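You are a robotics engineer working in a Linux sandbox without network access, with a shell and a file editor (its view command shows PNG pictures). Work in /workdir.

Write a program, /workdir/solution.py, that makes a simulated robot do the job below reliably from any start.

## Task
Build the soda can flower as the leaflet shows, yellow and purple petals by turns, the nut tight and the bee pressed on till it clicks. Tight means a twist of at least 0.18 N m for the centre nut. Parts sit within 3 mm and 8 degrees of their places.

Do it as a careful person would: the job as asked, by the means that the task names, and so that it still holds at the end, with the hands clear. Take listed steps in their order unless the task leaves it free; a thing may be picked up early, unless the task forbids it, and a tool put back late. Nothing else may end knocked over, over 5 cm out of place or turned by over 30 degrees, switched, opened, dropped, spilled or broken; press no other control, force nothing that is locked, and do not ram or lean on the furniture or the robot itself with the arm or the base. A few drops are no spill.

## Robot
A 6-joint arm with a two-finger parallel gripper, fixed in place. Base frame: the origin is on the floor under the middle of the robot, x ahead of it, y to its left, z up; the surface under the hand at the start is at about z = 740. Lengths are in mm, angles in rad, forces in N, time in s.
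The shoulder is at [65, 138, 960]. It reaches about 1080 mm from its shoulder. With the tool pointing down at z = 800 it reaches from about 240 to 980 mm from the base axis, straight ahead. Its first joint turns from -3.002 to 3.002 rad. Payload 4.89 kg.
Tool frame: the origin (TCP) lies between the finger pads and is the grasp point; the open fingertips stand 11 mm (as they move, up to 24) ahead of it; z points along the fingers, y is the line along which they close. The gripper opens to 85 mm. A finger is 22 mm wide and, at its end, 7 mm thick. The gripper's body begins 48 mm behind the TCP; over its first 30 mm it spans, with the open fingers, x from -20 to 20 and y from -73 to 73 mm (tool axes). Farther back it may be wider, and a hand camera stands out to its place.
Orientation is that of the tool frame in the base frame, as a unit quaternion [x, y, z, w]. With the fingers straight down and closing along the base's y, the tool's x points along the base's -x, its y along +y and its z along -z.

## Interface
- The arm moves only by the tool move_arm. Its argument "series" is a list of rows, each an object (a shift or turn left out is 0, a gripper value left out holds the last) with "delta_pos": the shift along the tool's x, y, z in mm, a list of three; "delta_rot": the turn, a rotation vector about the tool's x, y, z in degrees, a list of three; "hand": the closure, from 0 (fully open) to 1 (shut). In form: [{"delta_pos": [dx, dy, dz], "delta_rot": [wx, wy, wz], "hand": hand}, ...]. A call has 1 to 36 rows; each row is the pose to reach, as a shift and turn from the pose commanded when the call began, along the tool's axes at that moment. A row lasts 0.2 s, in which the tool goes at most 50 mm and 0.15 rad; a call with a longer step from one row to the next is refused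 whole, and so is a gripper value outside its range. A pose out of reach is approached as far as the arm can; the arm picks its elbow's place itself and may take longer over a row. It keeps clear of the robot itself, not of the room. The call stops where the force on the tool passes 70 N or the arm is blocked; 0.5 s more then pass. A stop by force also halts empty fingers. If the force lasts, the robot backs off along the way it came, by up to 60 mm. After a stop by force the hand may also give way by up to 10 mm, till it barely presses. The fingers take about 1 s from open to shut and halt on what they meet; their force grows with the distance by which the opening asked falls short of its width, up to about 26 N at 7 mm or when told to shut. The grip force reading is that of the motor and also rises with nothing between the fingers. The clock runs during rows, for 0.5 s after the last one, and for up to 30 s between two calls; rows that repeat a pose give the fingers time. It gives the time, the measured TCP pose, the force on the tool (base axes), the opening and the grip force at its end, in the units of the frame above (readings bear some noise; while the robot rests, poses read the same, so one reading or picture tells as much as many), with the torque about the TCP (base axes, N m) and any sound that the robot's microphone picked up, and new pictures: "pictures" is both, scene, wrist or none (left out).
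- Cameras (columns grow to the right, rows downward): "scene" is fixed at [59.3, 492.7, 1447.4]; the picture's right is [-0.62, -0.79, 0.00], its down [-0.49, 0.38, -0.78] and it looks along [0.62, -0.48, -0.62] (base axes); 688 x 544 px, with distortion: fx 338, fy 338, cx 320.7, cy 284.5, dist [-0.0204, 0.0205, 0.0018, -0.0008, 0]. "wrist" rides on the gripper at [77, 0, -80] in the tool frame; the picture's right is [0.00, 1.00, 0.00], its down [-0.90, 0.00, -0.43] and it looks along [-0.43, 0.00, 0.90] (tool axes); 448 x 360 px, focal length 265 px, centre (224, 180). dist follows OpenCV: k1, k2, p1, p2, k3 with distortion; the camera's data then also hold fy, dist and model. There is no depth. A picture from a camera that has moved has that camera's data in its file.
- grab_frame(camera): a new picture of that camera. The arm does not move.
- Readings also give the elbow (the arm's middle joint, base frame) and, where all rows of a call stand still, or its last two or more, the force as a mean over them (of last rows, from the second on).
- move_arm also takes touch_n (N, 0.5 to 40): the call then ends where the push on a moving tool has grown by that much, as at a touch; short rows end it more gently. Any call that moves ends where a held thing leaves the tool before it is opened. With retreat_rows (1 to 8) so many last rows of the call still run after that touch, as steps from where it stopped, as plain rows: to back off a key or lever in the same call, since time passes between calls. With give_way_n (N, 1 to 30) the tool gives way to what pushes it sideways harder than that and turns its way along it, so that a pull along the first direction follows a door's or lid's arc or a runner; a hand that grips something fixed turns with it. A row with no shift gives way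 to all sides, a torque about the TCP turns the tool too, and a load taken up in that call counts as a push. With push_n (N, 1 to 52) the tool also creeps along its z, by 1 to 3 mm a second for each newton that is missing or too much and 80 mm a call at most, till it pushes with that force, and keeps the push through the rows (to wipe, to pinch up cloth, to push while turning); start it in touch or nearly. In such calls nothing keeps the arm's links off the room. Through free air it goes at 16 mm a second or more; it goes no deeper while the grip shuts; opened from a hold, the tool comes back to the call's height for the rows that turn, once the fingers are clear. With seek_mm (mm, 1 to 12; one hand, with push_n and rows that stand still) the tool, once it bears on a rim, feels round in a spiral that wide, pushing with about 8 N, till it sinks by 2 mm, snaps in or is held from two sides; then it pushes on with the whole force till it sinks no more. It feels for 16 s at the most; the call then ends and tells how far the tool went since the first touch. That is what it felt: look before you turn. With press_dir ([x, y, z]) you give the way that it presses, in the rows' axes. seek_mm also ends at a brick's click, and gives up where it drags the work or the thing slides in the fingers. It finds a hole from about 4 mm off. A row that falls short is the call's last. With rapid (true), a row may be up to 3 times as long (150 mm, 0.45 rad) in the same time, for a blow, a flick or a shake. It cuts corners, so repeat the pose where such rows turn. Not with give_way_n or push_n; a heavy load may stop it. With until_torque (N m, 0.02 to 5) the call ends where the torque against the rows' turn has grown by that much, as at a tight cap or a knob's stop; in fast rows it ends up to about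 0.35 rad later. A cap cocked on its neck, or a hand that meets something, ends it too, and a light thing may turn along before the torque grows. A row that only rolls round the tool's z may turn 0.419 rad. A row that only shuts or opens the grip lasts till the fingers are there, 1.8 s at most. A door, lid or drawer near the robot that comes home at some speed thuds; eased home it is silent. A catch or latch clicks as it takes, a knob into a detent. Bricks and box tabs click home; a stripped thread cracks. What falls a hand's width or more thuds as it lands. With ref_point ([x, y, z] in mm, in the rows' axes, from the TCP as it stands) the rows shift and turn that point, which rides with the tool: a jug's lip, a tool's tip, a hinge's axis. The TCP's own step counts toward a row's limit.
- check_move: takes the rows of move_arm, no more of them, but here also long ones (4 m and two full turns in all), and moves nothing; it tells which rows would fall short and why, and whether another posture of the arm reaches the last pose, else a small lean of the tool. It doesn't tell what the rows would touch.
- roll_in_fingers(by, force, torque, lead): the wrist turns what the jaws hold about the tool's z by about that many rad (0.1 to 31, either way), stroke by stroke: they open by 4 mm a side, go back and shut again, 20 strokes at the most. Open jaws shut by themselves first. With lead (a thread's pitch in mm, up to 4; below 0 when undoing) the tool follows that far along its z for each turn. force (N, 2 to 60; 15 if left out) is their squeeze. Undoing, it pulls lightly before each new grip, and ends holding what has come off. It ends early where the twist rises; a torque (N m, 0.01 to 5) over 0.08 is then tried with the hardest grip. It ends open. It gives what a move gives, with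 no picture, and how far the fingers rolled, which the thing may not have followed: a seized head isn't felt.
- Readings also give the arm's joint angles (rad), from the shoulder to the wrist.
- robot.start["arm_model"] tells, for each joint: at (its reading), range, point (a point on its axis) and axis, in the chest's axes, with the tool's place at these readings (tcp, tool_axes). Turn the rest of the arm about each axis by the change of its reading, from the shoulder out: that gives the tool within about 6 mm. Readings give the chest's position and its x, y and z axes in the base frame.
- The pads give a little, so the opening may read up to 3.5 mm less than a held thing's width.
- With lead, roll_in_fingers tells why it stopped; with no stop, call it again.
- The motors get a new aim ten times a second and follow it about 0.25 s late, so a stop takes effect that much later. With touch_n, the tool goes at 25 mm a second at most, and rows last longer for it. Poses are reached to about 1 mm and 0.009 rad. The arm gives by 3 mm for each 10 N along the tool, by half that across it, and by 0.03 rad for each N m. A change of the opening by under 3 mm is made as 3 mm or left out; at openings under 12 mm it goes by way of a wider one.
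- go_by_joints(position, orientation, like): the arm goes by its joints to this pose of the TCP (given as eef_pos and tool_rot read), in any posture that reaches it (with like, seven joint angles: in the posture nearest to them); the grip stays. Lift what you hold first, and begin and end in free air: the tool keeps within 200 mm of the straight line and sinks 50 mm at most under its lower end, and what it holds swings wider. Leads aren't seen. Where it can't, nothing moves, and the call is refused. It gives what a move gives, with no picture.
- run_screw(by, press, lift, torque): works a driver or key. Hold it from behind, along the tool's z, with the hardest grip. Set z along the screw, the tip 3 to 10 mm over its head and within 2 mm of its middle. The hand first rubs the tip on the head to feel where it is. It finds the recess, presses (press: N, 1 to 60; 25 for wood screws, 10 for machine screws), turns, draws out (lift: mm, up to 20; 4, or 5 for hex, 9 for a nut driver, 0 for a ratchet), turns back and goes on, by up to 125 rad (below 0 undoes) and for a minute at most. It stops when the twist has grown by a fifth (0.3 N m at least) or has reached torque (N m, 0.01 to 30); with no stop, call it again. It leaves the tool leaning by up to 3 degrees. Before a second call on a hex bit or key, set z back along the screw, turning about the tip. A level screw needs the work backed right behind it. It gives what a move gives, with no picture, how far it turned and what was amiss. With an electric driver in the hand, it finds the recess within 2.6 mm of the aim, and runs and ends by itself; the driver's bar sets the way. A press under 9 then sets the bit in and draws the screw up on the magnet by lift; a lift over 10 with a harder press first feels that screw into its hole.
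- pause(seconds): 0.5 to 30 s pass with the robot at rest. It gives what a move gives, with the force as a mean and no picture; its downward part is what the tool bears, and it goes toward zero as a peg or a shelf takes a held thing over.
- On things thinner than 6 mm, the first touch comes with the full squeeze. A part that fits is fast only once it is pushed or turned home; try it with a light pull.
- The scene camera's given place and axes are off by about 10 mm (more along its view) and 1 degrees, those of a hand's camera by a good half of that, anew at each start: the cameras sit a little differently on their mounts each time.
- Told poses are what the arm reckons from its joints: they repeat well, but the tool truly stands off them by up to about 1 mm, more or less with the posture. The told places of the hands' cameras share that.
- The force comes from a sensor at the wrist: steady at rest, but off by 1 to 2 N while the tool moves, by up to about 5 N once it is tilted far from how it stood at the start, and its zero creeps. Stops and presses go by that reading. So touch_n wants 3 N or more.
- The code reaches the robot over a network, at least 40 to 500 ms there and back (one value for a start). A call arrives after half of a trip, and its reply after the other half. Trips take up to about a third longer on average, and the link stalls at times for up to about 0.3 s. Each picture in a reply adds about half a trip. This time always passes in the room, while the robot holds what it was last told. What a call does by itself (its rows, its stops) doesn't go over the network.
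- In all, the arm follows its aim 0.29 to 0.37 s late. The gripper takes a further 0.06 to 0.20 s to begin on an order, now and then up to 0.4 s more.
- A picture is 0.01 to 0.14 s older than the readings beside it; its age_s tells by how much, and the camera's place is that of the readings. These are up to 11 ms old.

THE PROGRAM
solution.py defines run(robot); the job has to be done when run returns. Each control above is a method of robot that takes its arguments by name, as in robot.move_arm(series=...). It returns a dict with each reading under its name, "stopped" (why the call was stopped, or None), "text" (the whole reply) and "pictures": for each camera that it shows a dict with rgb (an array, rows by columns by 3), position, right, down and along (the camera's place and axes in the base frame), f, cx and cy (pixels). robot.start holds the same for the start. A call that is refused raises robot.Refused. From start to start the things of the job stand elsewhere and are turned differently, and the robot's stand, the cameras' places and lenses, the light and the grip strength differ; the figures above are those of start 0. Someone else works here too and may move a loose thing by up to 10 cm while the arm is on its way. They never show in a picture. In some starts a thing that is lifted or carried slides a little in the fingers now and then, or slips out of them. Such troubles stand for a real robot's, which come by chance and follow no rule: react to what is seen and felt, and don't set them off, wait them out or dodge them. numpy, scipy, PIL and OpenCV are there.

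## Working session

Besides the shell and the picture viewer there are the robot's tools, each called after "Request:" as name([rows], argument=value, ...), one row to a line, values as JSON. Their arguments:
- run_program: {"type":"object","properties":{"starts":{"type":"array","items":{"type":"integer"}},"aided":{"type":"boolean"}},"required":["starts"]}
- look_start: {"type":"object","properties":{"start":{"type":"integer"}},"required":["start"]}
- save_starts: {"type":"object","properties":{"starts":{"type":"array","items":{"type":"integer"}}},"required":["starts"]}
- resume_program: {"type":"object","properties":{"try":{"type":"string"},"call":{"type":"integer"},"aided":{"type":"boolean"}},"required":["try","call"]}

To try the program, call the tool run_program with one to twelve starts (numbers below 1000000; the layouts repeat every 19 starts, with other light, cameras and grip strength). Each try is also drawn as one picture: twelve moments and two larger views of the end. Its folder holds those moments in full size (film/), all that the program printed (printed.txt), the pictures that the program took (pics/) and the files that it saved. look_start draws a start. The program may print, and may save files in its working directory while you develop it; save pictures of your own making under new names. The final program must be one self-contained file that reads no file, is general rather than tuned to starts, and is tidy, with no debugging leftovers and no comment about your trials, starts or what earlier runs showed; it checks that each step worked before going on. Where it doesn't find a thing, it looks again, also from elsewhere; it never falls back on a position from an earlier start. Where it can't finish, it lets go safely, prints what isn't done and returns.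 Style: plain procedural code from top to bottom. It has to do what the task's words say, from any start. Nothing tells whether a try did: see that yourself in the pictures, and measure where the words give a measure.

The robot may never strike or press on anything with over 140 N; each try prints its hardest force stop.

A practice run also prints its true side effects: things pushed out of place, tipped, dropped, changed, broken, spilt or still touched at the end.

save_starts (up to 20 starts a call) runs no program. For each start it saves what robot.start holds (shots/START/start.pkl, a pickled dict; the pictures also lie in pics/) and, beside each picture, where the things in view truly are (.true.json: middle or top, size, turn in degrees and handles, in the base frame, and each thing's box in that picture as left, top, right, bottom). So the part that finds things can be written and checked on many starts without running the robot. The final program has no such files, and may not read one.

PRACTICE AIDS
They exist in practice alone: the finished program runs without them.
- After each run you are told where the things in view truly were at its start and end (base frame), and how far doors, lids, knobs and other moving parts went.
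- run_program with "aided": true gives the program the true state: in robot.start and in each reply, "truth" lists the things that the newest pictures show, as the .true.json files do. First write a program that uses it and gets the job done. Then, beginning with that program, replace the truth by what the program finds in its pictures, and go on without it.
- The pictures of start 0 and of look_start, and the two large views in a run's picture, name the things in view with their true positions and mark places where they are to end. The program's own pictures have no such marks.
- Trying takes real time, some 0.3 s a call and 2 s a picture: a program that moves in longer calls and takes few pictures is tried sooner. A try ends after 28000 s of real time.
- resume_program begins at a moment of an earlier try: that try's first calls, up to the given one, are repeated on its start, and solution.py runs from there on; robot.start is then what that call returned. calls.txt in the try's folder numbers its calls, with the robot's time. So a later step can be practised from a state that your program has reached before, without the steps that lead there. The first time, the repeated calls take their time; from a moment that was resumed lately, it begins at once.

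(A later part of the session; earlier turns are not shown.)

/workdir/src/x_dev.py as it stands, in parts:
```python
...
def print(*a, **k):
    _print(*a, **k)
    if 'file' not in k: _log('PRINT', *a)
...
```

Request:
run_program(starts=[8,6,12,13,4,15,0,3,16,1,2,10], aided=true)

```text
start 8: the program ran to its end; ended at 966 s after 392 calls; force stops 0; side effects: none; picture: runs/022_start8/film.png
truly, at the start (base frame, mm): stem stand middle [657.0, -150.0, 837.0], turned 91.0 degrees; bamboo spacer middle [450.0, -165.0, 748.0], turned 148.0 degrees; collar with leaves middle [792.0, -527.0, 747.0], turned -162.0 degrees; bamboo spacer middle [500.0, -326.0, 748.0], turned -83.0 degrees; collar with leaves middle [839.0, -411.0, 747.0], turned 0.0 degrees; bamboo spacer middle [377.0, -300.0, 748.0], turned 44.0 degrees; five-pointed calyx middle [563.0, -500.0, 748.0], turned -82.0 degrees; slotted hub middle [597.0, -332.0, 753.0], turned -100.0 degrees; can bottom dome middle [408.0, -79.0, 748.0], turned 156.0 degrees; yellow petal middle [376.0, 196.0, 743.0], turned 142.0 degrees; yellow petal middle [554.0, 197.0, 761.0], turned 0.0 degrees; yellow petal middle [457.0, 203.0, 743.0], turned 91.0 degrees; yellow petal middle [554.0, 113.0, 761.0], turned 0.0 degrees; yellow petal middle [447.0, 35.0, 743.0], turned -62.0 degrees; purple petal middle [663.0, 230.0, 761.0], turned 0.0 degrees; purple petal middle [663.0, 188.0, 761.0], turned 0.0 degrees
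truly, at the end (base frame, mm): stem stand middle [657.0, -150.0, 837.0], turned 91.0 degrees; bamboo spacer middle [657.0, -151.0, 800.0], turned 171.0 degrees; collar with leaves middle [656.0, -150.0, 843.0], turned 171.0 degrees; bamboo spacer middle [656.0, -151.0, 828.0], turned -20.0 degrees; collar with leaves middle [657.0, -150.0, 815.0], turned -9.0 degrees; slotted hub middle [657.0, -151.0, 893.0], turned -82.0 degrees; can bottom dome middle [656.0, -150.0, 902.0], turned 144.0 degrees; yellow petal middle [508.0, -279.0, 754.0], turned -158.0 degrees; yellow petal middle [725.0, -117.0, 894.0], turned 26.0 degrees; yellow petal middle [668.0, 34.0, 754.0], turned -109.0 degrees; yellow petal middle [732.0, -256.0, 754.0], turned 71.0 degrees; yellow petal middle [582.0, -138.0, 894.0], turned 170.0 degrees; purple petal middle [603.0, -96.0, 894.0], turned 134.0 degrees; purple petal middle [667.0, -226.0, 894.0], turned -82.0 degrees; purple petal middle [692.0, -83.0, 894.0], turned 62.0 degrees; purple petal middle [588.0, -185.0, 894.0], turned -154.0 degrees
The flower is built.
calls 372 time 965.4

start 6: the program ran to its end; ended at 463 s after 220 calls; force stops 0; side effects: none; picture: runs/022_start6/film.png
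truly, at the start (base frame, mm): stem stand middle [648.0, -180.0, 837.0], turned 92.0 degrees; bamboo spacer middle [561.0, -431.0, 748.0], turned -9.0 degrees; collar with leaves middle [722.0, -337.0, 747.0], turned -89.0 degrees; bamboo spacer middle [427.0, -166.0, 748.0], turned -77.0 degrees; collar with leaves middle [856.0, -370.0, 747.0], turned -79.0 degrees; bamboo spacer middle [528.0, -159.0, 748.0], turned -115.0 degrees; five-pointed calyx middle [635.0, -533.0, 748.0], turned -90.0 degrees; slotted hub middle [553.0, -340.0, 753.0], turned -11.0 degrees; can bottom dome middle [436.0, -252.0, 748.0], turned -75.0 degrees; yellow petal middle [558.0, 257.0, 761.0], turned 1.0 degrees; yellow petal middle [559.0, 215.0, 761.0], turned 1.0 degrees; yellow petal middle [560.0, 173.0, 761.0], turned 1.0 degrees; yellow petal middle [575.0, -1.0, 743.0], turned 98.0 degrees; yellow petal middle [561.0, 89.0, 761.0], turned 1.0 degrees; purple petal middle [722.0, 270.0, 743.0], turned 173.0 degrees; purple petal middle [679.0, 197.0, 761.0], turned 0.0 degrees
truly, at the end (base frame, mm): stem stand middle [648.0, -179.0, 837.0], turned 92.0 degrees; bamboo spacer middle [647.0, -179.0, 828.0], turned 11.0 degrees; collar with leaves middle [648.0, -180.0, 815.0], turned -14.0 degrees; bamboo spacer middle [243.0, -339.0, 748.0], turned 17.0 degrees; collar with leaves middle [648.0, -179.0, 843.0], turned 176.0 degrees; bamboo spacer middle [649.0, -179.0, 800.0], turned -77.0 degrees; five-pointed calyx middle [635.0, -533.0, 748.0], turned -90.0 degrees; slotted hub middle [553.0, -340.0, 753.0], turned -11.0 degrees; can bottom dome middle [436.0, -252.0, 748.0], turned -75.0 degrees; yellow petal middle [558.0, 257.0, 761.0], turned 1.0 degrees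; yellow petal middle [559.0, 215.0, 761.0], turned 1.0 degrees; yellow petal middle [560.0, 173.0, 761.0], turned 1.0 degrees; yellow petal middle [575.0, -1.0, 743.0], turned 98.0 degrees; yellow petal middle [561.0, 89.0, 761.0], turned 1.0 degrees; purple petal middle [722.0, 270.0, 743.0], turned 173.0 degrees; purple petal middle [679.0, 197.0, 761.0], turned 0.0 degrees
Setback: the spacer has slid in the fingers
Setback: the spacer slipped out of the fingers
Setback: no spacer is in sight
Setback: no spacer is in sight
Setback: no spacer is in sight
Setback: no spacer is in sight
Not done from the spacer on: no spacer is in sight
calls 220 time 463.4

start 12: the program ran to its end; ended at 951 s after 387 calls; force stops 0; side effects: none; picture: runs/022_start12/film.png
truly, at the start (base frame, mm): stem stand middle [725.0, 13.0, 837.0], turned 23.0 degrees; bamboo spacer middle [645.0, -253.0, 748.0], turned -40.0 degrees; collar with leaves middle [776.0, -326.0, 747.0], turned 88.0 degrees; bamboo spacer middle [821.0, -152.0, 748.0], turned 17.0 degrees; collar with leaves middle [964.0, -188.0, 747.0], turned 65.0 degrees; bamboo spacer middle [554.0, -182.0, 748.0], turned -169.0 degrees; five-pointed calyx middle [473.0, -121.0, 748.0], turned -79.0 degrees; slotted hub middle [667.0, -162.0, 753.0], turned -175.0 degrees; can bottom dome middle [890.0, -345.0, 748.0], turned 157.0 degrees; yellow petal middle [647.0, 408.0, 761.0], turned -9.0 degrees; yellow petal middle [640.0, 367.0, 761.0], turned -9.0 degrees; yellow petal middle [633.0, 325.0, 761.0], turned -9.0 degrees; yellow petal middle [627.0, 284.0, 761.0], turned -9.0 degrees; yellow petal middle [507.0, 116.0, 743.0], turned 114.0 degrees; purple petal middle [795.0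, 378.0, 761.0], turned 1.0 degrees; purple petal middle [796.0, 336.0, 761.0], turned 1.0 degrees
truly, at the end (base frame, mm): stem stand middle [725.0, 13.0, 837.0], turned 22.0 degrees; collar with leaves middle [725.0, 14.0, 815.0], turned -173.0 degrees; collar with leaves middle [725.0, 14.0, 843.0], turned 7.0 degrees; bamboo spacer middle [725.0, 13.0, 828.0], turned -150.0 degrees; slotted hub middle [725.0, 13.0, 893.0], turned -178.0 degrees; can bottom dome middle [724.0, 14.0, 901.0], turned -177.0 degrees; yellow petal middle [589.0, 23.0, 754.0], turned -132.0 degrees; yellow petal middle [751.0, -58.0, 894.0], turned -70.0 degrees; yellow petal middle [595.0, -194.0, 754.0], turned -88.0 degrees; yellow petal middle [801.0, 16.0, 894.0], turned 2.0 degrees; yellow petal middle [746.0, 86.0, 894.0], turned 74.0 degrees; purple petal middle [649.0, 11.0, 894.0], turned -178.0 degrees; purple petal middle [785.0, 60.0, 894.0], turned 38.0 degrees; purple petal middle [642.0, 144.0, 754.0], turned 136.0 degrees; purple petal middle [797.0, -125.0, 754.0], turned -9.0 degrees; purple petal middle [643.0, -143.0, 754.0], turned 166.0 degrees
The flower is built.
calls 367 time 951.2

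start 13: the program ran to its end; ended at 919 s after 427 calls; force stops 0; side effects: none; picture: runs/022_start13/film.png
truly, at the start (base frame, mm): stem stand middle [593.0, -90.0, 837.0], turned -91.0 degrees; bamboo spacer middle [519.0, -244.0, 748.0], turned 126.0 degrees; collar with leaves middle [791.0, -408.0, 747.0], turned 34.0 degrees; bamboo spacer middle [735.0, -298.0, 748.0], turned -164.0 degrees; collar with leaves middle [725.0, -112.0, 747.0], turned 73.0 degrees; bamboo spacer middle [626.0, -188.0, 748.0], turned 58.0 degrees; five-pointed calyx middle [351.0, -252.0, 748.0], turned -98.0 degrees; slotted hub middle [609.0, -270.0, 753.0], turned -90.0 degrees; can bottom dome middle [570.0, -398.0, 748.0], turned -125.0 degrees; yellow petal middle [452.0, 268.0, 743.0], turned -115.0 degrees; yellow petal middle [564.0, 264.0, 761.0], turned 5.0 degrees; yellow petal middle [567.0, 222.0, 761.0], turned 5.0 degrees; yellow petal middle [571.0, 181.0, 761.0], turned 5.0 degrees; yellow petal middle [360.0, 7.0, 743.0], turned -14.0 degrees; purple petal middle [829.0, 294.0, 743.0], turned -4.0 degrees; purple petal middle [714.0, 195.0, 761.0], turned -13.0 degrees
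truly, at the end (base frame, mm): stem stand middle [592.0, -90.0, 837.0], turned -93.0 degrees; bamboo spacer middle [591.0, -90.0, 828.0], turned 126.0 degrees; collar with leaves middle [592.0, -90.0, 842.0], turned -16.0 degrees; collar with leaves middle [591.0, -90.0, 814.0], turned 156.0 degrees; slotted hub middle [592.0, -91.0, 892.0], turned -156.0 degrees; can bottom dome middle [590.0, -90.0, 907.0], turned 155.0 degrees; yellow petal middle [516.0, -122.0, 754.0], turned 88.0 degrees; yellow petal middle [752.0, -151.0, 754.0], turned -67.0 degrees; yellow petal middle [544.0, -101.0, 921.0], turned -130.0 degrees; yellow petal middle [710.0, -104.0, 754.0], turned -112.0 degrees; yellow petal middle [661.0, -59.0, 896.0], turned 24.0 degrees; purple petal middle [512.0, -55.0, 754.0], turned -134.0 degrees; purple petal middle [700.0, 53.0, 754.0], turned 46.0 degrees; purple petal middle [373.0, -250.0, 754.0], turned -177.0 degrees; purple petal middle [744.0, -157.0, 754.0], turned -45.0 degrees; purple petal middle [596.0, -420.0, 754.0], turned -127.0 degrees
The flower is built.
calls 407 time 918.5

start 4: the program ran to its end; ended at 1040 s after 393 calls; force stops 0; side effects: none; picture: runs/022_start4/film.png
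truly, at the start (base frame, mm): stem stand middle [693.0, -144.0, 837.0], turned 83.0 degrees; bamboo spacer middle [532.0, -134.0, 748.0], turned -162.0 degrees; collar with leaves middle [301.0, -270.0, 747.0], turned 49.0 degrees; bamboo spacer middle [524.0, -38.0, 748.0], turned 160.0 degrees; collar with leaves middle [642.0, -391.0, 747.0], turned 92.0 degrees; bamboo spacer middle [485.0, -20.0, 748.0], turned 130.0 degrees; five-pointed calyx middle [779.0, -450.0, 748.0], turned -16.0 degrees; slotted hub middle [536.0, -324.0, 753.0], turned 83.0 degrees; can bottom dome middle [538.0, -476.0, 748.0], turned -124.0 degrees; yellow petal middle [572.0, 230.0, 761.0], turned -2.0 degrees; yellow petal middle [571.0, 188.0, 761.0], turned -2.0 degrees; yellow petal middle [569.0, 146.0, 761.0], turned -2.0 degrees; yellow petal middle [463.0, 79.0, 743.0], turned -109.0 degrees; yellow petal middle [567.0, 62.0, 761.0], turned -2.0 degrees; purple petal middle [761.0, 248.0, 743.0], turned 4.0 degrees; purple petal middle [679.0, 197.0, 761.0], turned 0.0 degrees
truly, at the end (base frame, mm): stem stand middle [693.0, -144.0, 837.0], turned 83.0 degrees; bamboo spacer middle [693.0, -144.0, 800.0], turned -123.0 degrees; collar with leaves middle [692.0, -144.0, 843.0], turned 173.0 degrees; bamboo spacer middle [692.0, -144.0, 828.0], turned 163.0 degrees; collar with leaves middle [692.0, -144.0, 815.0], turned 173.0 degrees; slotted hub middle [693.0, -144.0, 893.0], turned 100.0 degrees; can bottom dome middle [693.0, -144.0, 902.0], turned -92.0 degrees; yellow petal middle [760.0, -109.0, 894.0], turned 28.0 degrees; yellow petal middle [659.0, -213.0, 894.0], turned -116.0 degrees; yellow petal middle [680.0, -69.0, 894.0], turned 100.0 degrees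; yellow petal middle [617.0, -133.0, 894.0], turned 172.0 degrees; yellow petal middle [747.0, -198.0, 894.0], turned -44.0 degrees; purple petal middle [706.0, -219.0, 894.0], turned -80.0 degrees; purple petal middle [726.0, -76.0, 894.0], turned 64.0 degrees; purple petal middle [625.0, -180.0, 894.0], turned -152.0 degrees; purple petal middle [768.0, -155.0, 894.0], turned -8.0 degrees
The flower is built.
calls 373 time 1039.7

start 15: the program ran to its end; ended at 1337 s after 580 calls; force stops 0; side effects: flower nut is still touched; picture: runs/022_start15/film.png
truly, at the start (base frame, mm): stem stand middle [769.0, -92.0, 837.0], turned 162.0 degrees; bamboo spacer middle [563.0, -534.0, 748.0], turned -121.0 degrees; collar with leaves middle [604.0, -272.0, 747.0], turned -85.0 degrees; bamboo spacer middle [654.0, -349.0, 748.0], turned 44.0 degrees; collar with leaves middle [813.0, -238.0, 747.0], turned 178.0 degrees; bamboo spacer middle [571.0, -64.0, 748.0], turned 6.0 degrees; five-pointed calyx middle [795.0, -489.0, 748.0], turned -149.0 degrees; slotted hub middle [742.0, -333.0, 753.0], turned -97.0 degrees; can bottom dome middle [410.0, -308.0, 748.0], turned 30.0 degrees; yellow petal middle [446.0, 119.0, 743.0], turned 18.0 degrees; yellow petal middle [654.0, 197.0, 761.0], turned 0.0 degrees; yellow petal middle [654.0, 155.0, 761.0], turned 0.0 degrees; yellow petal middle [654.0, 113.0, 761.0], turned 0.0 degrees; yellow petal middle [654.0, 71.0, 761.0], turned 0.0 degrees; purple petal middle [799.0, 224.0, 761.0], turned -13.0 degrees; purple petal middle [790.0, 183.0, 761.0], turned -13.0 degrees
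truly, at the end (base frame, mm): stem stand middle [769.0, -92.0, 837.0], turned 162.0 degrees; collar with leaves middle [769.0, -93.0, 842.0], turned 0.0 degrees; collar with leaves middle [769.0, -93.0, 814.0], turned 179.0 degrees; slotted hub middle [769.0, -92.0, 892.0], turned -105.0 degrees; can bottom dome middle [756.0, -88.0, 917.0], turned 62.0 degrees; yellow petal middle [693.0, -97.0, 895.0], turned -177.0 degrees; yellow petal middle [827.0, -44.0, 894.0], turned 39.0 degrees; yellow petal middle [750.0, -166.0, 894.0], turned -104.0 degrees; yellow petal middle [741.0, -22.0, 895.0], turned 112.0 degrees; yellow petal middle [833.0, -133.0, 894.0], turned -33.0 degrees; purple petal middle [796.0, -163.0, 894.0], turned -68.0 degrees; purple petal middle [770.0, 21.0, 754.0], turned -106.0 degrees; purple petal middle [586.0, -54.0, 754.0], turned 131.0 degrees; purple petal middle [779.0, -26.0, 754.0], turned -48.0 degrees; centre nut middle [807.0, -107.0, 1041.0], turned -46.0 degrees; bee cap middle [480.0, -134.0, 754.0], turned -90.0 degrees
Setback: the flower is not where it was
Setback: the hub has slid in the fingers
Setback: the hub has slid in the fingers
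Setback: the hub has slid in the fingers
Setback: the nut did not go onto the stem
Setback: the nut has slid in the fingers
Not done from the nut on: the nut has slid in the fingers
calls 560 time 1336.4

start 0: the program ran to its end; ended at 1051 s after 491 calls; force stops 0; side effects: none; picture: runs/022_start0/film.png
truly, at the start (base frame, mm): stem stand middle [643.0, -8.0, 837.0], turned 180.0 degrees; bamboo spacer middle [499.0, -87.0, 748.0], turned 174.0 degrees; collar with leaves middle [671.0, -193.0, 747.0], turned 175.0 degrees; bamboo spacer middle [621.0, -293.0, 748.0], turned -22.0 degrees; collar with leaves middle [786.0, -262.0, 747.0], turned -2.0 degrees; bamboo spacer middle [648.0, -128.0, 748.0], turned -71.0 degrees; five-pointed calyx middle [726.0, -428.0, 748.0], turned -70.0 degrees; slotted hub middle [498.0, -240.0, 753.0], turned -83.0 degrees; can bottom dome middle [488.0, -353.0, 748.0], turned 68.0 degrees; yellow petal middle [484.0, 287.0, 761.0], turned 16.0 degrees; yellow petal middle [495.0, 246.0, 761.0], turned 16.0 degrees; yellow petal middle [506.0, 206.0, 761.0], turned 16.0 degrees; yellow petal middle [518.0, 165.0, 761.0], turned 16.0 degrees; yellow petal middle [529.0, 125.0, 761.0], turned 16.0 degrees; purple petal middle [862.0, 261.0, 743.0], turned -27.0 degrees; purple petal middle [679.0, 247.0, 761.0], turned 0.0 degrees
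truly, at the end (base frame, mm): stem stand middle [643.0, -9.0, 837.0], turned 179.0 degrees; collar with leaves middle [643.0, -8.0, 815.0], turned 179.0 degrees; collar with leaves middle [643.0, -9.0, 842.0], turned 2.0 degrees; slotted hub middle [643.0, -9.0, 892.0], turned -91.0 degrees; can bottom dome middle [645.0, -9.0, 907.0], turned 50.0 degrees; yellow petal middle [571.0, 16.0, 893.0], turned 161.0 degrees; yellow petal middle [716.0, 12.0, 894.0], turned 17.0 degrees; yellow petal middle [680.0, -329.0, 754.0], turned -99.0 degrees; yellow petal middle [594.0, 61.0, 754.0], turned 12.0 degrees; yellow petal middle [750.0, 31.0, 754.0], turned -75.0 degrees; purple petal middle [459.0, 78.0, 754.0], turned -176.0 degrees; purple petal middle [661.0, 54.0, 754.0], turned -46.0 degrees; purple petal middle [570.0, -31.0, 894.0], turned -164.0 degrees; purple petal middle [691.0, 18.0, 910.0], turned 50.0 degrees; purple petal middle [765.0, 24.0, 754.0], turned 79.0 degrees; centre nut middle [643.0, -9.0, 921.0], turned -130.0 degrees
Setback: the hand met something over the bee
Setback: the hand met something over the bee
Setback: the hand met something over the bee
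Setback: the hand met something over the bee
Setback: the hand met something over the bee
Setback: the hand met something over the bee
Not done from the bee on: the hand met something over the bee
calls 471 time 1050.8

start 3: the program ran to its end; ended at 1222 s after 446 calls; force stops 0; side effects: none; picture: runs/022_start3/film.png
truly, at the start (base frame, mm): stem stand middle [695.0, -50.0, 837.0], turned -74.0 degrees; bamboo spacer middle [508.0, -329.0, 748.0], turned -118.0 degrees; collar with leaves middle [651.0, -455.0, 747.0], turned 82.0 degrees; bamboo spacer middle [506.0, -58.0, 748.0], turned 46.0 degrees; collar with leaves middle [908.0, -336.0, 747.0], turned 131.0 degrees; bamboo spacer middle [406.0, -132.0, 748.0], turned -35.0 degrees; five-pointed calyx middle [747.0, -381.0, 748.0], turned -133.0 degrees; slotted hub middle [617.0, -233.0, 753.0], turned -58.0 degrees; can bottom dome middle [521.0, -413.0, 748.0], turned 66.0 degrees; yellow petal middle [475.0, 252.0, 743.0], turned -159.0 degrees; yellow petal middle [604.0, 247.0, 761.0], turned 0.0 degrees; yellow petal middle [604.0, 205.0, 761.0], turned 0.0 degrees; yellow petal middle [429.0, 196.0, 743.0], turned 179.0 degrees; yellow petal middle [504.0, 68.0, 743.0], turned 4.0 degrees; purple petal middle [767.0, 284.0, 761.0], turned -1.0 degrees; purple petal middle [766.0, 242.0, 761.0], turned -1.0 degrees
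truly, at the end (base frame, mm): stem stand middle [695.0, -50.0, 837.0], turned -75.0 degrees; collar with leaves middle [696.0, -50.0, 842.0], turned 151.0 degrees; collar with leaves middle [696.0, -50.0, 814.0], turned 169.0 degrees; slotted hub middle [695.0, -49.0, 892.0], turned -155.0 degrees; can bottom dome middle [697.0, -50.0, 907.0], turned 107.0 degrees; yellow petal middle [629.0, 27.0, 754.0], turned 94.0 degrees; yellow petal middle [636.0, -274.0, 754.0], turned -124.0 degrees; yellow petal middle [770.0, -65.0, 894.0], turned -11.0 degrees; yellow petal middle [704.0, -125.0, 894.0], turned -83.0 degrees; yellow petal middle [747.0, -54.0, 907.0], turned 14.0 degrees; purple petal middle [676.0, -12.0, 908.0], turned 49.0 degrees; purple petal middle [747.0, -106.0, 894.0], turned -47.0 degrees; purple petal middle [610.0, -42.0, 754.0], turned 136.0 degrees; purple petal middle [691.0, -116.0, 913.0], turned -62.0 degrees; purple petal middle [580.0, -72.0, 754.0], turned -62.0 degrees; centre nut middle [695.0, -50.0, 922.0], turned 101.0 degrees
Setback: the leaves is not where it was
Setback: the hub has slid in the fingers
Not done from the bee on: the nut does not get tight
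calls 426 time 1221.5

start 16: the program ran to its end; ended at 1267 s after 516 calls; force stops 0; side effects: none; picture: runs/022_start16/film.png
truly, at the start (base frame, mm): stem stand middle [619.0, -229.0, 837.0], turned -86.0 degrees; bamboo spacer middle [468.0, -155.0, 748.0], turned 30.0 degrees; collar with leaves middle [924.0, -341.0, 747.0], turned -113.0 degrees; bamboo spacer middle [697.0, -491.0, 748.0], turned 121.0 degrees; collar with leaves middle [769.0, -311.0, 747.0], turned -89.0 degrees; bamboo spacer middle [762.0, -210.0, 748.0], turned -1.0 degrees; five-pointed calyx middle [808.0, -503.0, 748.0], turned 121.0 degrees; slotted hub middle [664.0, -393.0, 753.0], turned 168.0 degrees; can bottom dome middle [521.0, -510.0, 748.0], turned 128.0 degrees; yellow petal middle [608.0, 189.0, 761.0], turned 0.0 degrees; yellow petal middle [607.0, 147.0, 761.0], turned 0.0 degrees; yellow petal middle [452.0, 149.0, 743.0], turned 59.0 degrees; yellow petal middle [607.0, 63.0, 761.0], turned 0.0 degrees; yellow petal middle [442.0, -8.0, 743.0], turned 151.0 degrees; purple petal middle [728.0, 156.0, 761.0], turned -1.0 degrees; purple petal middle [728.0, 114.0, 761.0], turned -1.0 degrees
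truly, at the end (base frame, mm): stem stand middle [618.0, -228.0, 837.0], turned -95.0 degrees; bamboo spacer middle [618.0, -228.0, 800.0], turned 39.0 degrees; collar with leaves middle [618.0, -229.0, 843.0], turned 141.0 degrees; bamboo spacer middle [618.0, -229.0, 828.0], turned 69.0 degrees; collar with leaves middle [618.0, -229.0, 815.0], turned -27.0 degrees; slotted hub middle [619.0, -229.0, 893.0], turned 89.0 degrees; can bottom dome middle [619.0, -229.0, 901.0], turned -74.0 degrees; yellow petal middle [547.0, -358.0, 754.0], turned -130.0 degrees; yellow petal middle [699.0, -120.0, 754.0], turned 115.0 degrees; yellow petal middle [763.0, -139.0, 754.0], turned 40.0 degrees; yellow petal middle [597.0, -339.0, 754.0], turned 46.0 degrees; yellow petal middle [570.0, -116.0, 754.0], turned 0.0 degrees; purple petal middle [594.0, -298.0, 754.0], turned 29.0 degrees; purple petal middle [691.0, -253.0, 894.0], turned -19.0 degrees; purple petal middle [575.0, -167.0, 894.0], turned 125.0 degrees; purple petal middle [726.0, -166.0, 770.0], turned 119.0 degrees
Setback: the flower is not where it was
Setback: the calyx is not where it was
Setback: the dome slipped out of the fingers
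The flower is built.
calls 496 time 1266.6

start 1: the program ran to its end; ended at 1110 s after 437 calls; force stops 0; side effects: none; picture: runs/022_start1/film.png
truly, at the start (base frame, mm): stem stand middle [757.0, 24.0, 837.0], turned -44.0 degrees; bamboo spacer middle [787.0, -355.0, 748.0], turned -134.0 degrees; collar with leaves middle [830.0, -212.0, 747.0], turned -102.0 degrees; bamboo spacer middle [627.0, -75.0, 748.0], turned -7.0 degrees; collar with leaves middle [843.0, -377.0, 747.0], turned 82.0 degrees; bamboo spacer middle [520.0, -80.0, 748.0], turned 44.0 degrees; five-pointed calyx middle [992.0, -243.0, 748.0], turned 144.0 degrees; slotted hub middle [682.0, -197.0, 753.0], turned 86.0 degrees; can bottom dome middle [695.0, -339.0, 748.0], turned -79.0 degrees; yellow petal middle [640.0, 404.0, 754.0], turned -154.0 degrees; yellow petal middle [512.0, 327.0, 743.0], turned -158.0 degrees; yellow petal middle [654.0, 305.0, 761.0], turned 0.0 degrees; yellow petal middle [654.0, 263.0, 761.0], turned 0.0 degrees; yellow petal middle [542.0, 172.0, 743.0], turned 158.0 degrees; purple petal middle [812.0, 340.0, 761.0], turned -4.0 degrees; purple petal middle [809.0, 298.0, 761.0], turned -4.0 degrees
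truly, at the end (base frame, mm): stem stand middle [757.0, 24.0, 837.0], turned -45.0 degrees; collar with leaves middle [757.0, 23.0, 815.0], turned 9.0 degrees; bamboo spacer middle [758.0, 24.0, 800.0], turned -6.0 degrees; collar with leaves middle [757.0, 23.0, 843.0], turned -170.0 degrees; bamboo spacer middle [757.0, 24.0, 828.0], turned 60.0 degrees; slotted hub middle [757.0, 23.0, 893.0], turned 110.0 degrees; can bottom dome middle [757.0, 24.0, 901.0], turned -54.0 degrees; yellow petal middle [871.0, 97.0, 754.0], turned -93.0 degrees; yellow petal middle [535.0, -7.0, 754.0], turned -117.0 degrees; yellow petal middle [691.0, 154.0, 754.0], turned 138.0 degrees; yellow petal middle [859.0, -73.0, 754.0], turned 97.0 degrees; yellow petal middle [701.0, -109.0, 754.0], turned -161.0 degrees; purple petal middle [888.0, -192.0, 754.0], turned -51.0 degrees; purple petal middle [853.0, 183.0, 754.0], turned 119.0 degrees; purple petal middle [699.0, -24.0, 896.0], turned -140.0 degrees; purple petal middle [813.0, 82.0, 754.0], turned 166.0 degrees
Setback: the leaves slipped out of the fingers
The flower is built.
calls 417 time 1110.4

start 2: the program ran to its end; ended at 378 s after 149 calls; force stops 0; side effects: none; picture: runs/022_start2/film.png
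truly, at the start (base frame, mm): stem stand middle [771.0, -178.0, 837.0], turned -82.0 degrees; bamboo spacer middle [863.0, -432.0, 748.0], turned 68.0 degrees; collar with leaves middle [888.0, -79.0, 747.0], turned -99.0 degrees; bamboo spacer middle [838.0, -315.0, 748.0], turned -13.0 degrees; collar with leaves middle [912.0, -382.0, 747.0], turned -82.0 degrees; bamboo spacer middle [773.0, -316.0, 748.0], turned 135.0 degrees; five-pointed calyx middle [858.0, -569.0, 748.0], turned 60.0 degrees; slotted hub middle [746.0, -416.0, 753.0], turned -103.0 degrees; can bottom dome middle [549.0, -221.0, 748.0], turned 59.0 degrees; yellow petal middle [568.0, 217.0, 743.0], turned -178.0 degrees; yellow petal middle [704.0, 147.0, 761.0], turned 0.0 degrees; yellow petal middle [485.0, 71.0, 743.0], turned -166.0 degrees; yellow petal middle [704.0, 63.0, 761.0], turned 0.0 degrees; yellow petal middle [553.0, -103.0, 743.0], turned 179.0 degrees; purple petal middle [812.0, 219.0, 757.0], turned -25.0 degrees; purple petal middle [852.0, 169.0, 761.0], turned -1.0 degrees
truly, at the end (base frame, mm): stem stand middle [771.0, -178.0, 837.0], turned -82.0 degrees; bamboo spacer middle [863.0, -432.0, 748.0], turned 68.0 degrees; collar with leaves middle [888.0, -79.0, 747.0], turned -99.0 degrees; bamboo spacer middle [838.0, -315.0, 748.0], turned -13.0 degrees; collar with leaves middle [912.0, -382.0, 747.0], turned -82.0 degrees; bamboo spacer middle [773.0, -316.0, 748.0], turned 135.0 degrees; five-pointed calyx middle [858.0, -569.0, 748.0], turned 60.0 degrees; slotted hub middle [746.0, -416.0, 753.0], turned -103.0 degrees; can bottom dome middle [549.0, -221.0, 748.0], turned 59.0 degrees; yellow petal middle [568.0, 217.0, 743.0], turned -178.0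 degrees; yellow petal middle [704.0, 147.0, 761.0], turned 0.0 degrees; yellow petal middle [485.0, 71.0, 743.0], turned -166.0 degrees; yellow petal middle [704.0, 63.0, 761.0], turned 0.0 degrees; yellow petal middle [553.0, -103.0, 743.0], turned 179.0 degrees; purple petal middle [812.0, 219.0, 757.0], turned -25.0 degrees; purple petal middle [852.0, 169.0, 761.0], turned -1.0 degrees
Setback: the bee is not where it was
Setback: the bee is not where it was
Setback: the bee is not where it was
Setback: the bee is not where it was
Setback: the bee is not where it was
Setback: the bee is not where it was
Not done from the spacer on: the bee is not where it was
calls 149 time 377.6

start 10: the program ran to its end; ended at 635 s after 300 calls; force stops 0; side effects: flower hub is still touched; picture: runs/022_start10/film.png
truly, at the start (base frame, mm): stem stand middle [855.0, -119.0, 837.0], turned 174.0 degrees; bamboo spacer middle [763.0, 23.0, 748.0], turned -35.0 degrees; collar with leaves middle [708.0, -49.0, 747.0], turned 93.0 degrees; bamboo spacer middle [707.0, -515.0, 748.0], turned -165.0 degrees; collar with leaves middle [903.0, -406.0, 747.0], turned -92.0 degrees; bamboo spacer middle [498.0, -480.0, 748.0], turned 149.0 degrees; five-pointed calyx middle [711.0, -201.0, 748.0], turned -19.0 degrees; slotted hub middle [701.0, -329.0, 753.0], turned -102.0 degrees; can bottom dome middle [776.0, -571.0, 748.0], turned 11.0 degrees; yellow petal middle [704.0, 227.0, 761.0], turned 2.0 degrees; yellow petal middle [706.0, 185.0, 761.0], turned 2.0 degrees; yellow petal middle [573.0, 174.0, 743.0], turned 56.0 degrees; yellow petal middle [708.0, 101.0, 761.0], turned 2.0 degrees; yellow petal middle [587.0, -11.0, 743.0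], turned 126.0 degrees; purple petal middle [876.0, 233.0, 761.0], turned -20.0 degrees; purple petal middle [862.0, 193.0, 761.0], turned -20.0 degrees
truly, at the end (base frame, mm): stem stand middle [855.0, -119.0, 837.0], turned 174.0 degrees; collar with leaves middle [855.0, -118.0, 814.0], turned -179.0 degrees; collar with leaves middle [855.0, -119.0, 842.0], turned 0.0 degrees; five-pointed calyx middle [858.0, -118.0, 872.0], turned 8.0 degrees; slotted hub middle [880.0, -128.0, 1032.0], turned -80.0 degrees; can bottom dome middle [776.0, -571.0, 748.0], turned 11.0 degrees; yellow petal middle [704.0, 227.0, 761.0], turned 2.0 degrees; yellow petal middle [706.0, 185.0, 761.0], turned 2.0 degrees; yellow petal middle [573.0, 174.0, 743.0], turned 56.0 degrees; yellow petal middle [708.0, 101.0, 761.0], turned 2.0 degrees; yellow petal middle [587.0, -11.0, 743.0], turned 126.0 degrees; purple petal middle [876.0, 233.0, 761.0], turned -20.0 degrees; purple petal middle [862.0, 193.0, 761.0], turned -20.0 degrees; purple petal middle [847.0, 154.0, 761.0], turned -20.0 degrees; purple petal middle [833.0, 114.0, 761.0], turned -20.0 degrees; purple petal middle [492.0, -77.0, 743.0], turned -90.0 degrees
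Setback: the calyx is not where it was
Setback: the hub has slid in the fingers
Setback: the hub has slid in the fingers
Setback: the hub has slid in the fingers
Setback: the hub has slid in the fingers
Setback: the hub has slid in the fingers
Not done from the hub on: the hub has slid in the fingers
calls 300 time 634.9
```

```bash
cd /workdir
cat > pol.py <<'E'
import sys,re
for d in sys.argv[1:]:
    print('\n==',d,end=''); last=None
    for l in open(d+'/log.txt'):
        l=l.rstrip()
        if l.startswith('STEP') and l.split()[2] in ('yellow','purple','dome','nut','bee'): print('\n'+l.split()[2][:2],end=' ')
        elif l.startswith('VARIANT'): print('[',*l.split()[2:],']',end=' ')
        elif l.startswith('MISS'): print('MISS',end=' ')
        elif 'POLL' in l:
            P=re.findall(r'[yp](-?\d+):(\d+)/(\d+)',l); tag=l.split()[1]
            odd=['%s/%s'%p[1:] for p in P if not(int(p[1])<=895 and int(p[2])<=8) and not (tag in('pre','in') and int(p[2])<=4 and int(p[1])>896 and p==max(P,key=lambda p:int(p[1])))]
            h=re.findall(r'\(\[[-\d., ]+ (\d+)\.0\], ([-\d]+)\.0, (\d+)\)',l)
            s=(len(P),odd,h)
            if s!=last: print(tag,len(P),*odd,*['h%s,%s,%s'%(x[0][1:],x[1],x[2]) for x in h],end='; ')
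            last=s
            if 'heard' in l: print('THUD@'+tag,end=' ')
        elif 'heard' in l: print('THUD#',end=' ')
E
python3 pol.py runs/022_start{8,12,13,4,15,0} | cut -c1-200
```

```text
== runs/022_start8THUD# 
ye pre 1 h92,-82,0; [ s8 (-0.6 0.1 -2.3) F (0.2 0.2 0.5) ] 
ye pre 2 h92,-82,0; [ s4 (0.0 0.1 -2.3) F (0.2 -0.1 -0.1) ] 
ye pre 3 h92,-82,0; [ s0 (0.0 -0.1 -2.3) F (-0.5 0.1 0.1) ] 
ye pre 4 h92,-82,0; [ s2 (-0.3 0.5 -1.6) F (0.3 0.2 -0.4) ] 
ye pre 5 h92,-82,0; [ s6 (-0.1 -0.0 -2.6) F (0.2 -0.2 0.1) ] 
pu [ s9 (-0.2 -0.3 -2.3) F (0.2 -0.2 0.7) ] in 5 896/3 h93,-82,1; THUD# THUD# up 2 h92,-81,0; THUD@up 
pu [ s5 (0.0 -0.0 -2.0) F (0.3 0.1 0.3) ] 
pu [ s1 (-0.2 -0.1 -2.1) F (0.4 0.5 0.7) ] in 2 h93,-81,1; up 2 h92,-81,0; 
pu pre 3 h92,-81,0; [ s7 (-0.2 -0.0 -1.6) F (-0.1 0.2 0.3) ] 
pu pre 4 h92,-81,0; [ s3 (-0.2 0.3 -2.3) F (0.5 -0.3 0.1) ] 
do 
nu 
be THUD# 
== runs/022_start12
ye pre 1 h92,-173,0; [ s0 (0.1 0.1 -2.0) F (0.3 -0.2 0.1) ] 
ye pre 2 h92,-173,0; [ s6 (0.1 0.1 -2.1) F (0.2 -0.3 0.2) ] 
ye pre 3 h92,-173,0; [ s2 (0.1 0.1 -2.3) F (0.6 0.2 0.1) ] 
ye pre 4 h92,-173,0; [ s8 (-0.1 0.2 -2.2) F (-0.6 -0.2 -0.1) ] 
ye pre 5 h92,-173,0; [ s4 (-0.0 0.2 -2.1) F (0.0 -0.1 0.4) ] 
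pu [ s9 (0.1 -0.3 -1.9) F (-0.3 0.1 0.8) ] 
pu [ s3 (0.0 0.4 -1.9) F (-0.4 -0.1 0.6) ] 
pu [ s7 (-0.1 -0.2 -1.8) F (-0.1 -0.2 0.3) ] in 5 h92,-174,0; 
pu pre 6 h92,-174,0; [ s1 (0.2 -0.2 -2.4) F (-0.1 -0.1 0.2) ] 
pu pre 7 h92,-174,0; [ s5 (-0.0 0.1 -1.8) F (0.1 -0.2 0.4) ] 
do THUD# 
nu THUD# 
be THUD# 
== runs/022_start13THUD# 
ye pre 1 h92,-78,0; [ s8 (-0.2 -0.2 -1.6) F (-0.4 0.2 -0.1) ] 
ye pre 2 h92,-78,0; [ s2 (-0.4 0.2 -1.4) F (0.9 -0.1 -0.3) ] 
ye pre 3 h92,-78,0; [ s6 (-0.2 -0.3 -1.6) F (0.9 0.5 0.3) ] 
ye pre 4 h92,-78,0; [ s0 (-0.2 -0.2 -2.1) F (0.6 -0.4 1.2) ] in 4 h92,-78,1; up 4 896/5 h92,-76,0; wait 4 908/12 h92,-75,0; 
ye pre 5 h92,-75,0; [ s4 (0.1 -0.0 -1.4) F (-0.8 -0.5 -0.4) ] 
pu [ s9 (0.0 0.2 -2.3) F (0.1 0.5 0.3) ] in 5 h92,-74,0; 
pu pre 6 h92,-74,0; [ s5 (0.1 0.9 -1.8) F (0.1 -0.1 0.0) ] 
pu pre 7 h92,-74,0; [ s1 (-0.1 -0.2 -1.4) F (-0.6 0.1 1.0) ] 
pu [ s7 (0.1 -0.2 -1.9) F (0.4 -0.1 0.1) ] in 7 h92,-74,1; THUD# up 3 896/3 897/3 h93,-78,1; THUD@up THUD# wait 2 h92,-80,0; 
pu pre 3 h92,-80,0; [ s3 (0.1 0.0 -1.4) F (-0.2 0.4 -0.2) ] in 3 896/5 h93,-80,2; THUD# up 2 907/90 h92,-80,0; 
do 
nu 
be 
== runs/022_start4
ye pre 1 h92,101,0; [ s8 (-0.1 0.0 -4.3) F (-0.3 -0.7 -0.1) ] 
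ye pre 2 h92,101,0; [ s2 (-0.3 0.2 -4.9) F (0.1 -0.4 0.2) ] 
ye pre 3 h92,101,0; [ s6 (-0.1 0.0 -5.1) F (-0.4 0.5 -0.5) ] in 3 h92,100,0; 
ye pre 4 h92,100,0; [ s0 (-0.7 -0.0 -4.9) F (0.1 -0.5 0.6) ] 
ye pre 5 h92,100,0; [ s4 (-0.2 -0.3 -5.0) F (-0.3 0.6 0.4) ] 
pu [ s9 (0.4 0.1 -4.9) F (-0.6 0.1 -0.4) ] 
pu [ s5 (0.1 -0.2 -5.2) F (-0.4 0.5 -0.9) ] 
pu pre 6 h92,100,0; [ s1 (-0.2 -0.2 -5.1) F (-0.7 0.0 0.3) ] 
pu pre 7 h92,100,0; [ s7 (0.0 0.1 -4.9) F (-0.8 0.7 0.7) ] 
pu [ s3 (-0.2 -0.2 -5.0) F (-0.3 0.3 1.0) ] 
do 
nu 
be THUD# 
== runs/022_start15
ye pre 1 h92,-101,0; [ s8 (0.3 0.2 -4.7) F (-0.4 0.1 -0.1) ] 
ye pre 2 h92,-101,0; [ s2 (-0.8 -0.2 -4.2) F (-1.6 -0.7 2.9) ] in 2 898/3 h93,-102,4; up 2 h92,-102,0; 
ye pre 3 h92,-102,0; [ s6 (0.1 -0.0 -5.2) F (0.5 -0.4 -1.2) ] 
ye pre 4 h92,-102,0; [ s0 (-0.1 0.1 -4.6) F (0.0 0.4 0.6) ] 
ye pre 5 h92,-102,0; [ s4 (-0.2 -0.4 -4.6) F (-0.3 -0.7 -0.5) ] 
pu [ s9 (0.2 0.1 -5.2) F (0.1 -0.7 -0.4) ] 
pu pre 6 h92,-102,0; [ s5 (0.2 -0.2 -5.1) F (0.5 0.3 0.0) ] 
pu pre 7 h92,-102,0; [ s1 (0.1 0.1 -5.2) F (-0.7 -0.7 1.1) ] 
pu pre 8 h92,-102,0; [ s7 (0.1 0.4 -4.8) F (0.7 0.6 0.8) ] 
pu [ s3 (0.3 -0.1 -4.8) F (-0.1 -0.7 0.6) ] 
do 
nu THUD# THUD# THUD# 
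nu 
== runs/022_start0
ye pre 1 h92,-67,0; [ s8 (-0.1 -0.3 -5.1) F (-0.1 -0.1 -0.1) ] 
ye pre 2 h92,-67,0; [ s2 (-0.1 0.5 -5.3) F (0.1 -0.2 0.6) ] in 2 h92,-68,0; 
ye pre 3 h92,-68,0; [ s6 (0.1 -0.1 -5.0) F (0.5 0.1 0.2) ] in 3 h92,-67,0; 
ye pre 4 h92,-67,0; [ s0 (-0.0 0.4 -4.8) F (0.2 0.1 0.2) ] in 4 902/1 897/1 924/14 785/154 h92,-66,0; up 3 h92,-66,0; 
ye pre 4 h92,-66,0; [ s4 (-0.3 -0.4 -5.3) F (-0.3 0.3 0.2) ] in 4 h92,-67,0; 
pu [ s9 (0.5 0.1 -4.8) F (0.1 -0.2 0.1) ] 
pu [ s5 (-0.0 0.1 -5.0) F (0.6 -0.0 0.4) ] in 4 h92,-66,0; 
pu pre 5 h92,-66,0; [ s1 (0.1 0.2 -4.6) F (0.3 0.1 0.1) ] 
pu [ s7 (0.3 0.1 -4.9) F (-0.1 -0.2 0.1) ] 
pu pre 6 h92,-66,0; [ s3 (0.1 -0.3 -5.3) F (-0.2 0.6 0.3) ] in 6 914/20 896/2 902/0 898/3 h92,-65,0; THUD# THUD# up 3 896/3 h93,-51,1; THUD@up THUD# wait 2 h92,-44,0; 
do 
nu 
be 
be 
be 
be 
be 
be 
```

```bash
cd /workdir && python3 pol.py runs/022_start{3,16,1} | cut -c1-170 | grep -E "==|THUD|/|,[1-9];"; for s in 12 15; do echo; sed -n '/^STEP dome/,/^STEP bee/p' runs/022_start$s/log.txt | sed -n '/ thread/,$p' | grep -v held | cut -c1-150 | head -$((s==12?30:16)); done
```

```text
== runs/022_start3
ye pre 3 h92,-35,0; [ s6 (-0.8 -0.1 -10.4) F (-0.6 0.0 1.2) ] in 3 h92,-36,1; up 3 h92,-36,0; 
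ye pre 5 h92,-36,0; [ s4 (-0.2 0.5 -10.9) F (-0.4 1.0 0.1) ] in 5 h92,-35,1; up 5 h92,-36,0; 
pu [ s9 (-0.1 0.4 -11.5) F (-0.4 -1.4 0.1) ] in 5 h92,-36,1; up 5 h92,-36,0; 
pu [ s5 (-0.2 0.2 -11.2) F (-1.2 1.1 0.2) ] in 5 808/19 896/0 908/16 942/61 h92,-36,0; THUD# up 4 915/158 h92,-36,0; 
pu pre 5 915/158 910/1 h92,-36,0; [ s1 (-0.6 0.4 -11.3) F (-0.7 0.6 0.4) ] in 5 896/1 916/158 h92,-37,1; up 5 911/142 h92,-36,0; 
pu pre 6 911/142 911/1 h92,-36,0; [ s7 (-0.9 0.4 -10.8) F (-2.3 0.7 0.0) ] in 6 896/1 908/178 h92,-37,1; up 6 907/177 h92,-37,0; 
pu pre 6 905/173 898/3 h93,-37,3; [ s3 (-0.2 -0.5 -12.2) F (-1.6 -0.0 10.5) ] in 6 889/9 896/5 905/172 899/3 h93,-38,5; THUD# up 5 907/179 h92,-41,0; 
== runs/022_start16THUD# 
ye pre 4 h92,161,0; [ s0 (-0.1 0.1 -10.9) F (1.9 0.2 1.3) ] in 3 896/13 h92,162,0; 
ye pre 4 896/13 h92,162,0; [ s4 (-0.5 -0.0 -10.6) F (-0.1 0.1 0.2) ] in 4 896/13 896/3 h92,162,0; up 4 896/13 h92,162,0; 
pu [ s9 (-0.3 0.2 -11.3) F (1.7 0.0 1.0) ] in 4 896/5 892/16 h93,162,3; THUD# up 3 h92,161,0; 
pu THUD# [ s5 (-0.5 0.3 -10.8) F (-0.3 0.8 -0.4) ] in 1 h92,161,0; up 1 h92,162,0; 
pu pre 2 h92,162,0; [ s1 (-0.5 -0.4 -11.2) F (1.0 0.3 -0.2) ] in 2 h92,162,1; up 2 h92,162,0; 
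pu pre 3 h92,162,0; [ s7 (-0.1 0.4 -11.9) F (-0.5 -0.2 0.4) ] in 3 h92,161,1; THUD# up 2 h92,160,0; 
nu THUD# 
be THUD# 
== runs/022_start1THUD# 
ye pre 4 h92,111,0; [ s4 (-1.1 0.5 -10.7) F (-2.5 -0.1 1.1) ] in 4 896/3 h93,111,2; THUD# up 3 h92,110,0; THUD@up 
pu [ s5 (-0.4 0.1 -10.9) F (-0.6 0.4 -0.4) ] in 4 h92,109,0; THUD# up 3 h92,108,0; 
pu pre 4 h92,108,0; [ s1 (-0.3 -0.3 -5.6) F (-1.1 2.0 12.1) ] in 4 890/9 896/7 896/6 h93,109,4; THUD# up 3 h92,110,0; THUD@up 
pu pre 4 h92,110,0; [ s7 (-0.2 0.2 -11.4) F (0.2 0.2 -0.2) ] in 3 896/1 h92,109,0; up 3 h92,109,0; 
pu [ s3 (0.2 -0.7 -10.5) F (0.4 0.4 0.3) ] in 3 899/6 h92,110,1; THUD# up 0 h92,110,0; 
be THUD# 

 thread
    #320 706s move  (763.6 1.8 981.9) (-18 0 -0) F (-0.3 0.0 -0.1) g 51.3 PIC 
   fit118 share 0.73 (763.4 1.8 954.5)(18.0 0.9 0.4) moved (-0.1 0.1 -0.3) (0.3 1.1 -0.0)
  track True (725.7 13.2 878.9)(7.9 0.0 0.0) truth slotted  (725.0 14.0 892.0) yaw -174.0 tilt 0
   fit119 share 0.87 (725.0 13.4 740.0)(0.0 -0.0 -0.0) moved (-0.7 0.2 -0.0) (-0.0 -0.0 0.0)
  stem (-0.7 0.2 194.0)
    #321 707s move  (725.2 14.0 974.6) (-18 -1 0) F (0.0 0.0 -0.3) g 51.3  
    #322 708s move  (725.0 14.0 963.8) (-18 -1 0) F (-0.1 0.4 0.4) g 51.3  
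    #323 710s move  (724.9 13.7 963.8) (-18 -1 0) F (-0.3 0.3 0.0) g 51.3  
    #324 711s move  (724.6 13.7 965.0) (-18 -1 0) F (-0.4 0.5 -0.3) g 51.3  
    #325 713s move T (725.1 13.6 955.4) (-18 -1 0) F (-0.5 -0.1 -0.1) g 51.3  
    #326 715s move T (725.3 13.8 923.5) (-18 -0 0) F (-0.6 0.4 0.2) g 50.8  
 let_go
    #327 717s move  (725.2 13.8 923.9) (-19 -1 0) F (-0.4 0.5 0.5) g 57.2  
    #328 719s move  (724.5 13.7 968.9) (-19 -0 0) F (-0.3 0.0 -0.7) g 57.6 PIC  heard: thud, thud, thud
STEP nut nut #328
 pick nut (432.0 22.0 740.0)(0.0 0.0 0.0)
    #329 723s move  (431.6 21.4 827.2) (-12 -0 -0) F (0.1 0.4 -0.1) g 44.4 PIC  heard: thud
   fit120 share 0.92 (432.8 22.3 740.0)(-0.0 -0.0 -0.0) moved (0.8 0.3 0.0) (-0.0 -0.0 -0.0)
   fit121 share 0.92 (432.8 22.3 740.0)(-0.0 -0.0 -0.0) moved (0.2 0.1 0.0) (-0.0 -0.0 -0.0)
  recheck 0.96 
    #330 724s move  (432.4 21.9 827.6) (-12 -0 -0) F (0.0 0.5 -0.2) g 44.4  
    #331 726s move  (432.8 21.9 789.0) (-12 -0 0) F (-0.5 0.1 0.0) g 44.4 PIC 
   fit122 share 0.95 (432.7 22.2 740.1)(-0.0 -0.0 -0.0) moved (-0.0 -0.1 0.1) (-0.0 -0.0 -0.0)
   fit123 share 0.95 (432.7 22.2 740.1)(-0.0 -0.0 -0.0) moved (0.1 -0.0 0.1) (-0.0 -0.0 -0.0)
  recheck 0.98 
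    #332 728s move T (433.0 21.7 767.1) (-12 -0 0) F (-0.6 0.4 -0.1) g 44.4  
    #333 730s move  (433.0 21.8 767.2) (-12 -0 0) F (-0.3 0.5 0.2) g 27.5  
    #334 731s move  (432.8 22.1 783.4) (-12 -0 0) F (-0.2 0.5 -0.4) g 27.5  
    #335 733s move  (432.7 22.4 813.7) (-12 -0 0) F (-0.3 1.0 -0.2) g 27.5  

 thread
    #469 1153s move  (806.6 -103.1 983.5) (-17 0 0) F (-0.6 -0.1 1.5) g 52.5 PIC 
   fit147 share 0.75 (806.8 -103.3 956.2)(43.1 0.3 0.9) moved (0.0 -0.2 -0.5) (0.3 0.9 0.0)
  track True (769.1 -92.6 879.1)(43.0 0.0 0.0) truth slotted  (769.0 -93.0 892.0) yaw -102.0 tilt 0
   fit148 share 0.70 (768.2 -91.7 740.0)(0.0 -0.0 -0.0) moved (-0.9 0.9 -0.0) (-0.0 -0.0 -0.0)
  stem (-0.9 0.9 194.0)
    #470 1154s move  (767.5 -90.8 975.6) (-17 -1 -0) F (0.4 -0.2 1.2) g 52.5  
    #471 1156s move  (767.6 -91.0 964.6) (-17 -1 -0) F (-0.3 0.2 1.2) g 52.5  
    #472 1158s move T (767.2 -91.3 955.3) (-17 -1 -0) F (1.0 -0.2 0.7) g 52.5  
    #473 1160s move T (768.0 -91.4 946.1) (-17 -1 -0) F (0.4 -0.8 1.7) g 52.5  stopped in row 5: the force on the tool changed by as much as was asked
 let_go
    #474 1161s move  (767.0 -91.4 946.4) (-17 -1 -0) F (0.9 -0.7 1.7) g 56.8  
    #475 1163s move  (766.7 -91.4 969.1) (-17 -1 -0) F (0.6 -0.2 0.1) g 56.8 PIC 
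STEP nut nut #475
 pick nut (520.4 65.4 740.0)(0.0 -0.0 0.0)
    #476 1167s move  (520.3 65.3 826.8) (-12 -0 0) F (-0.1 -0.1 1.0) g 44.1 PIC 
```

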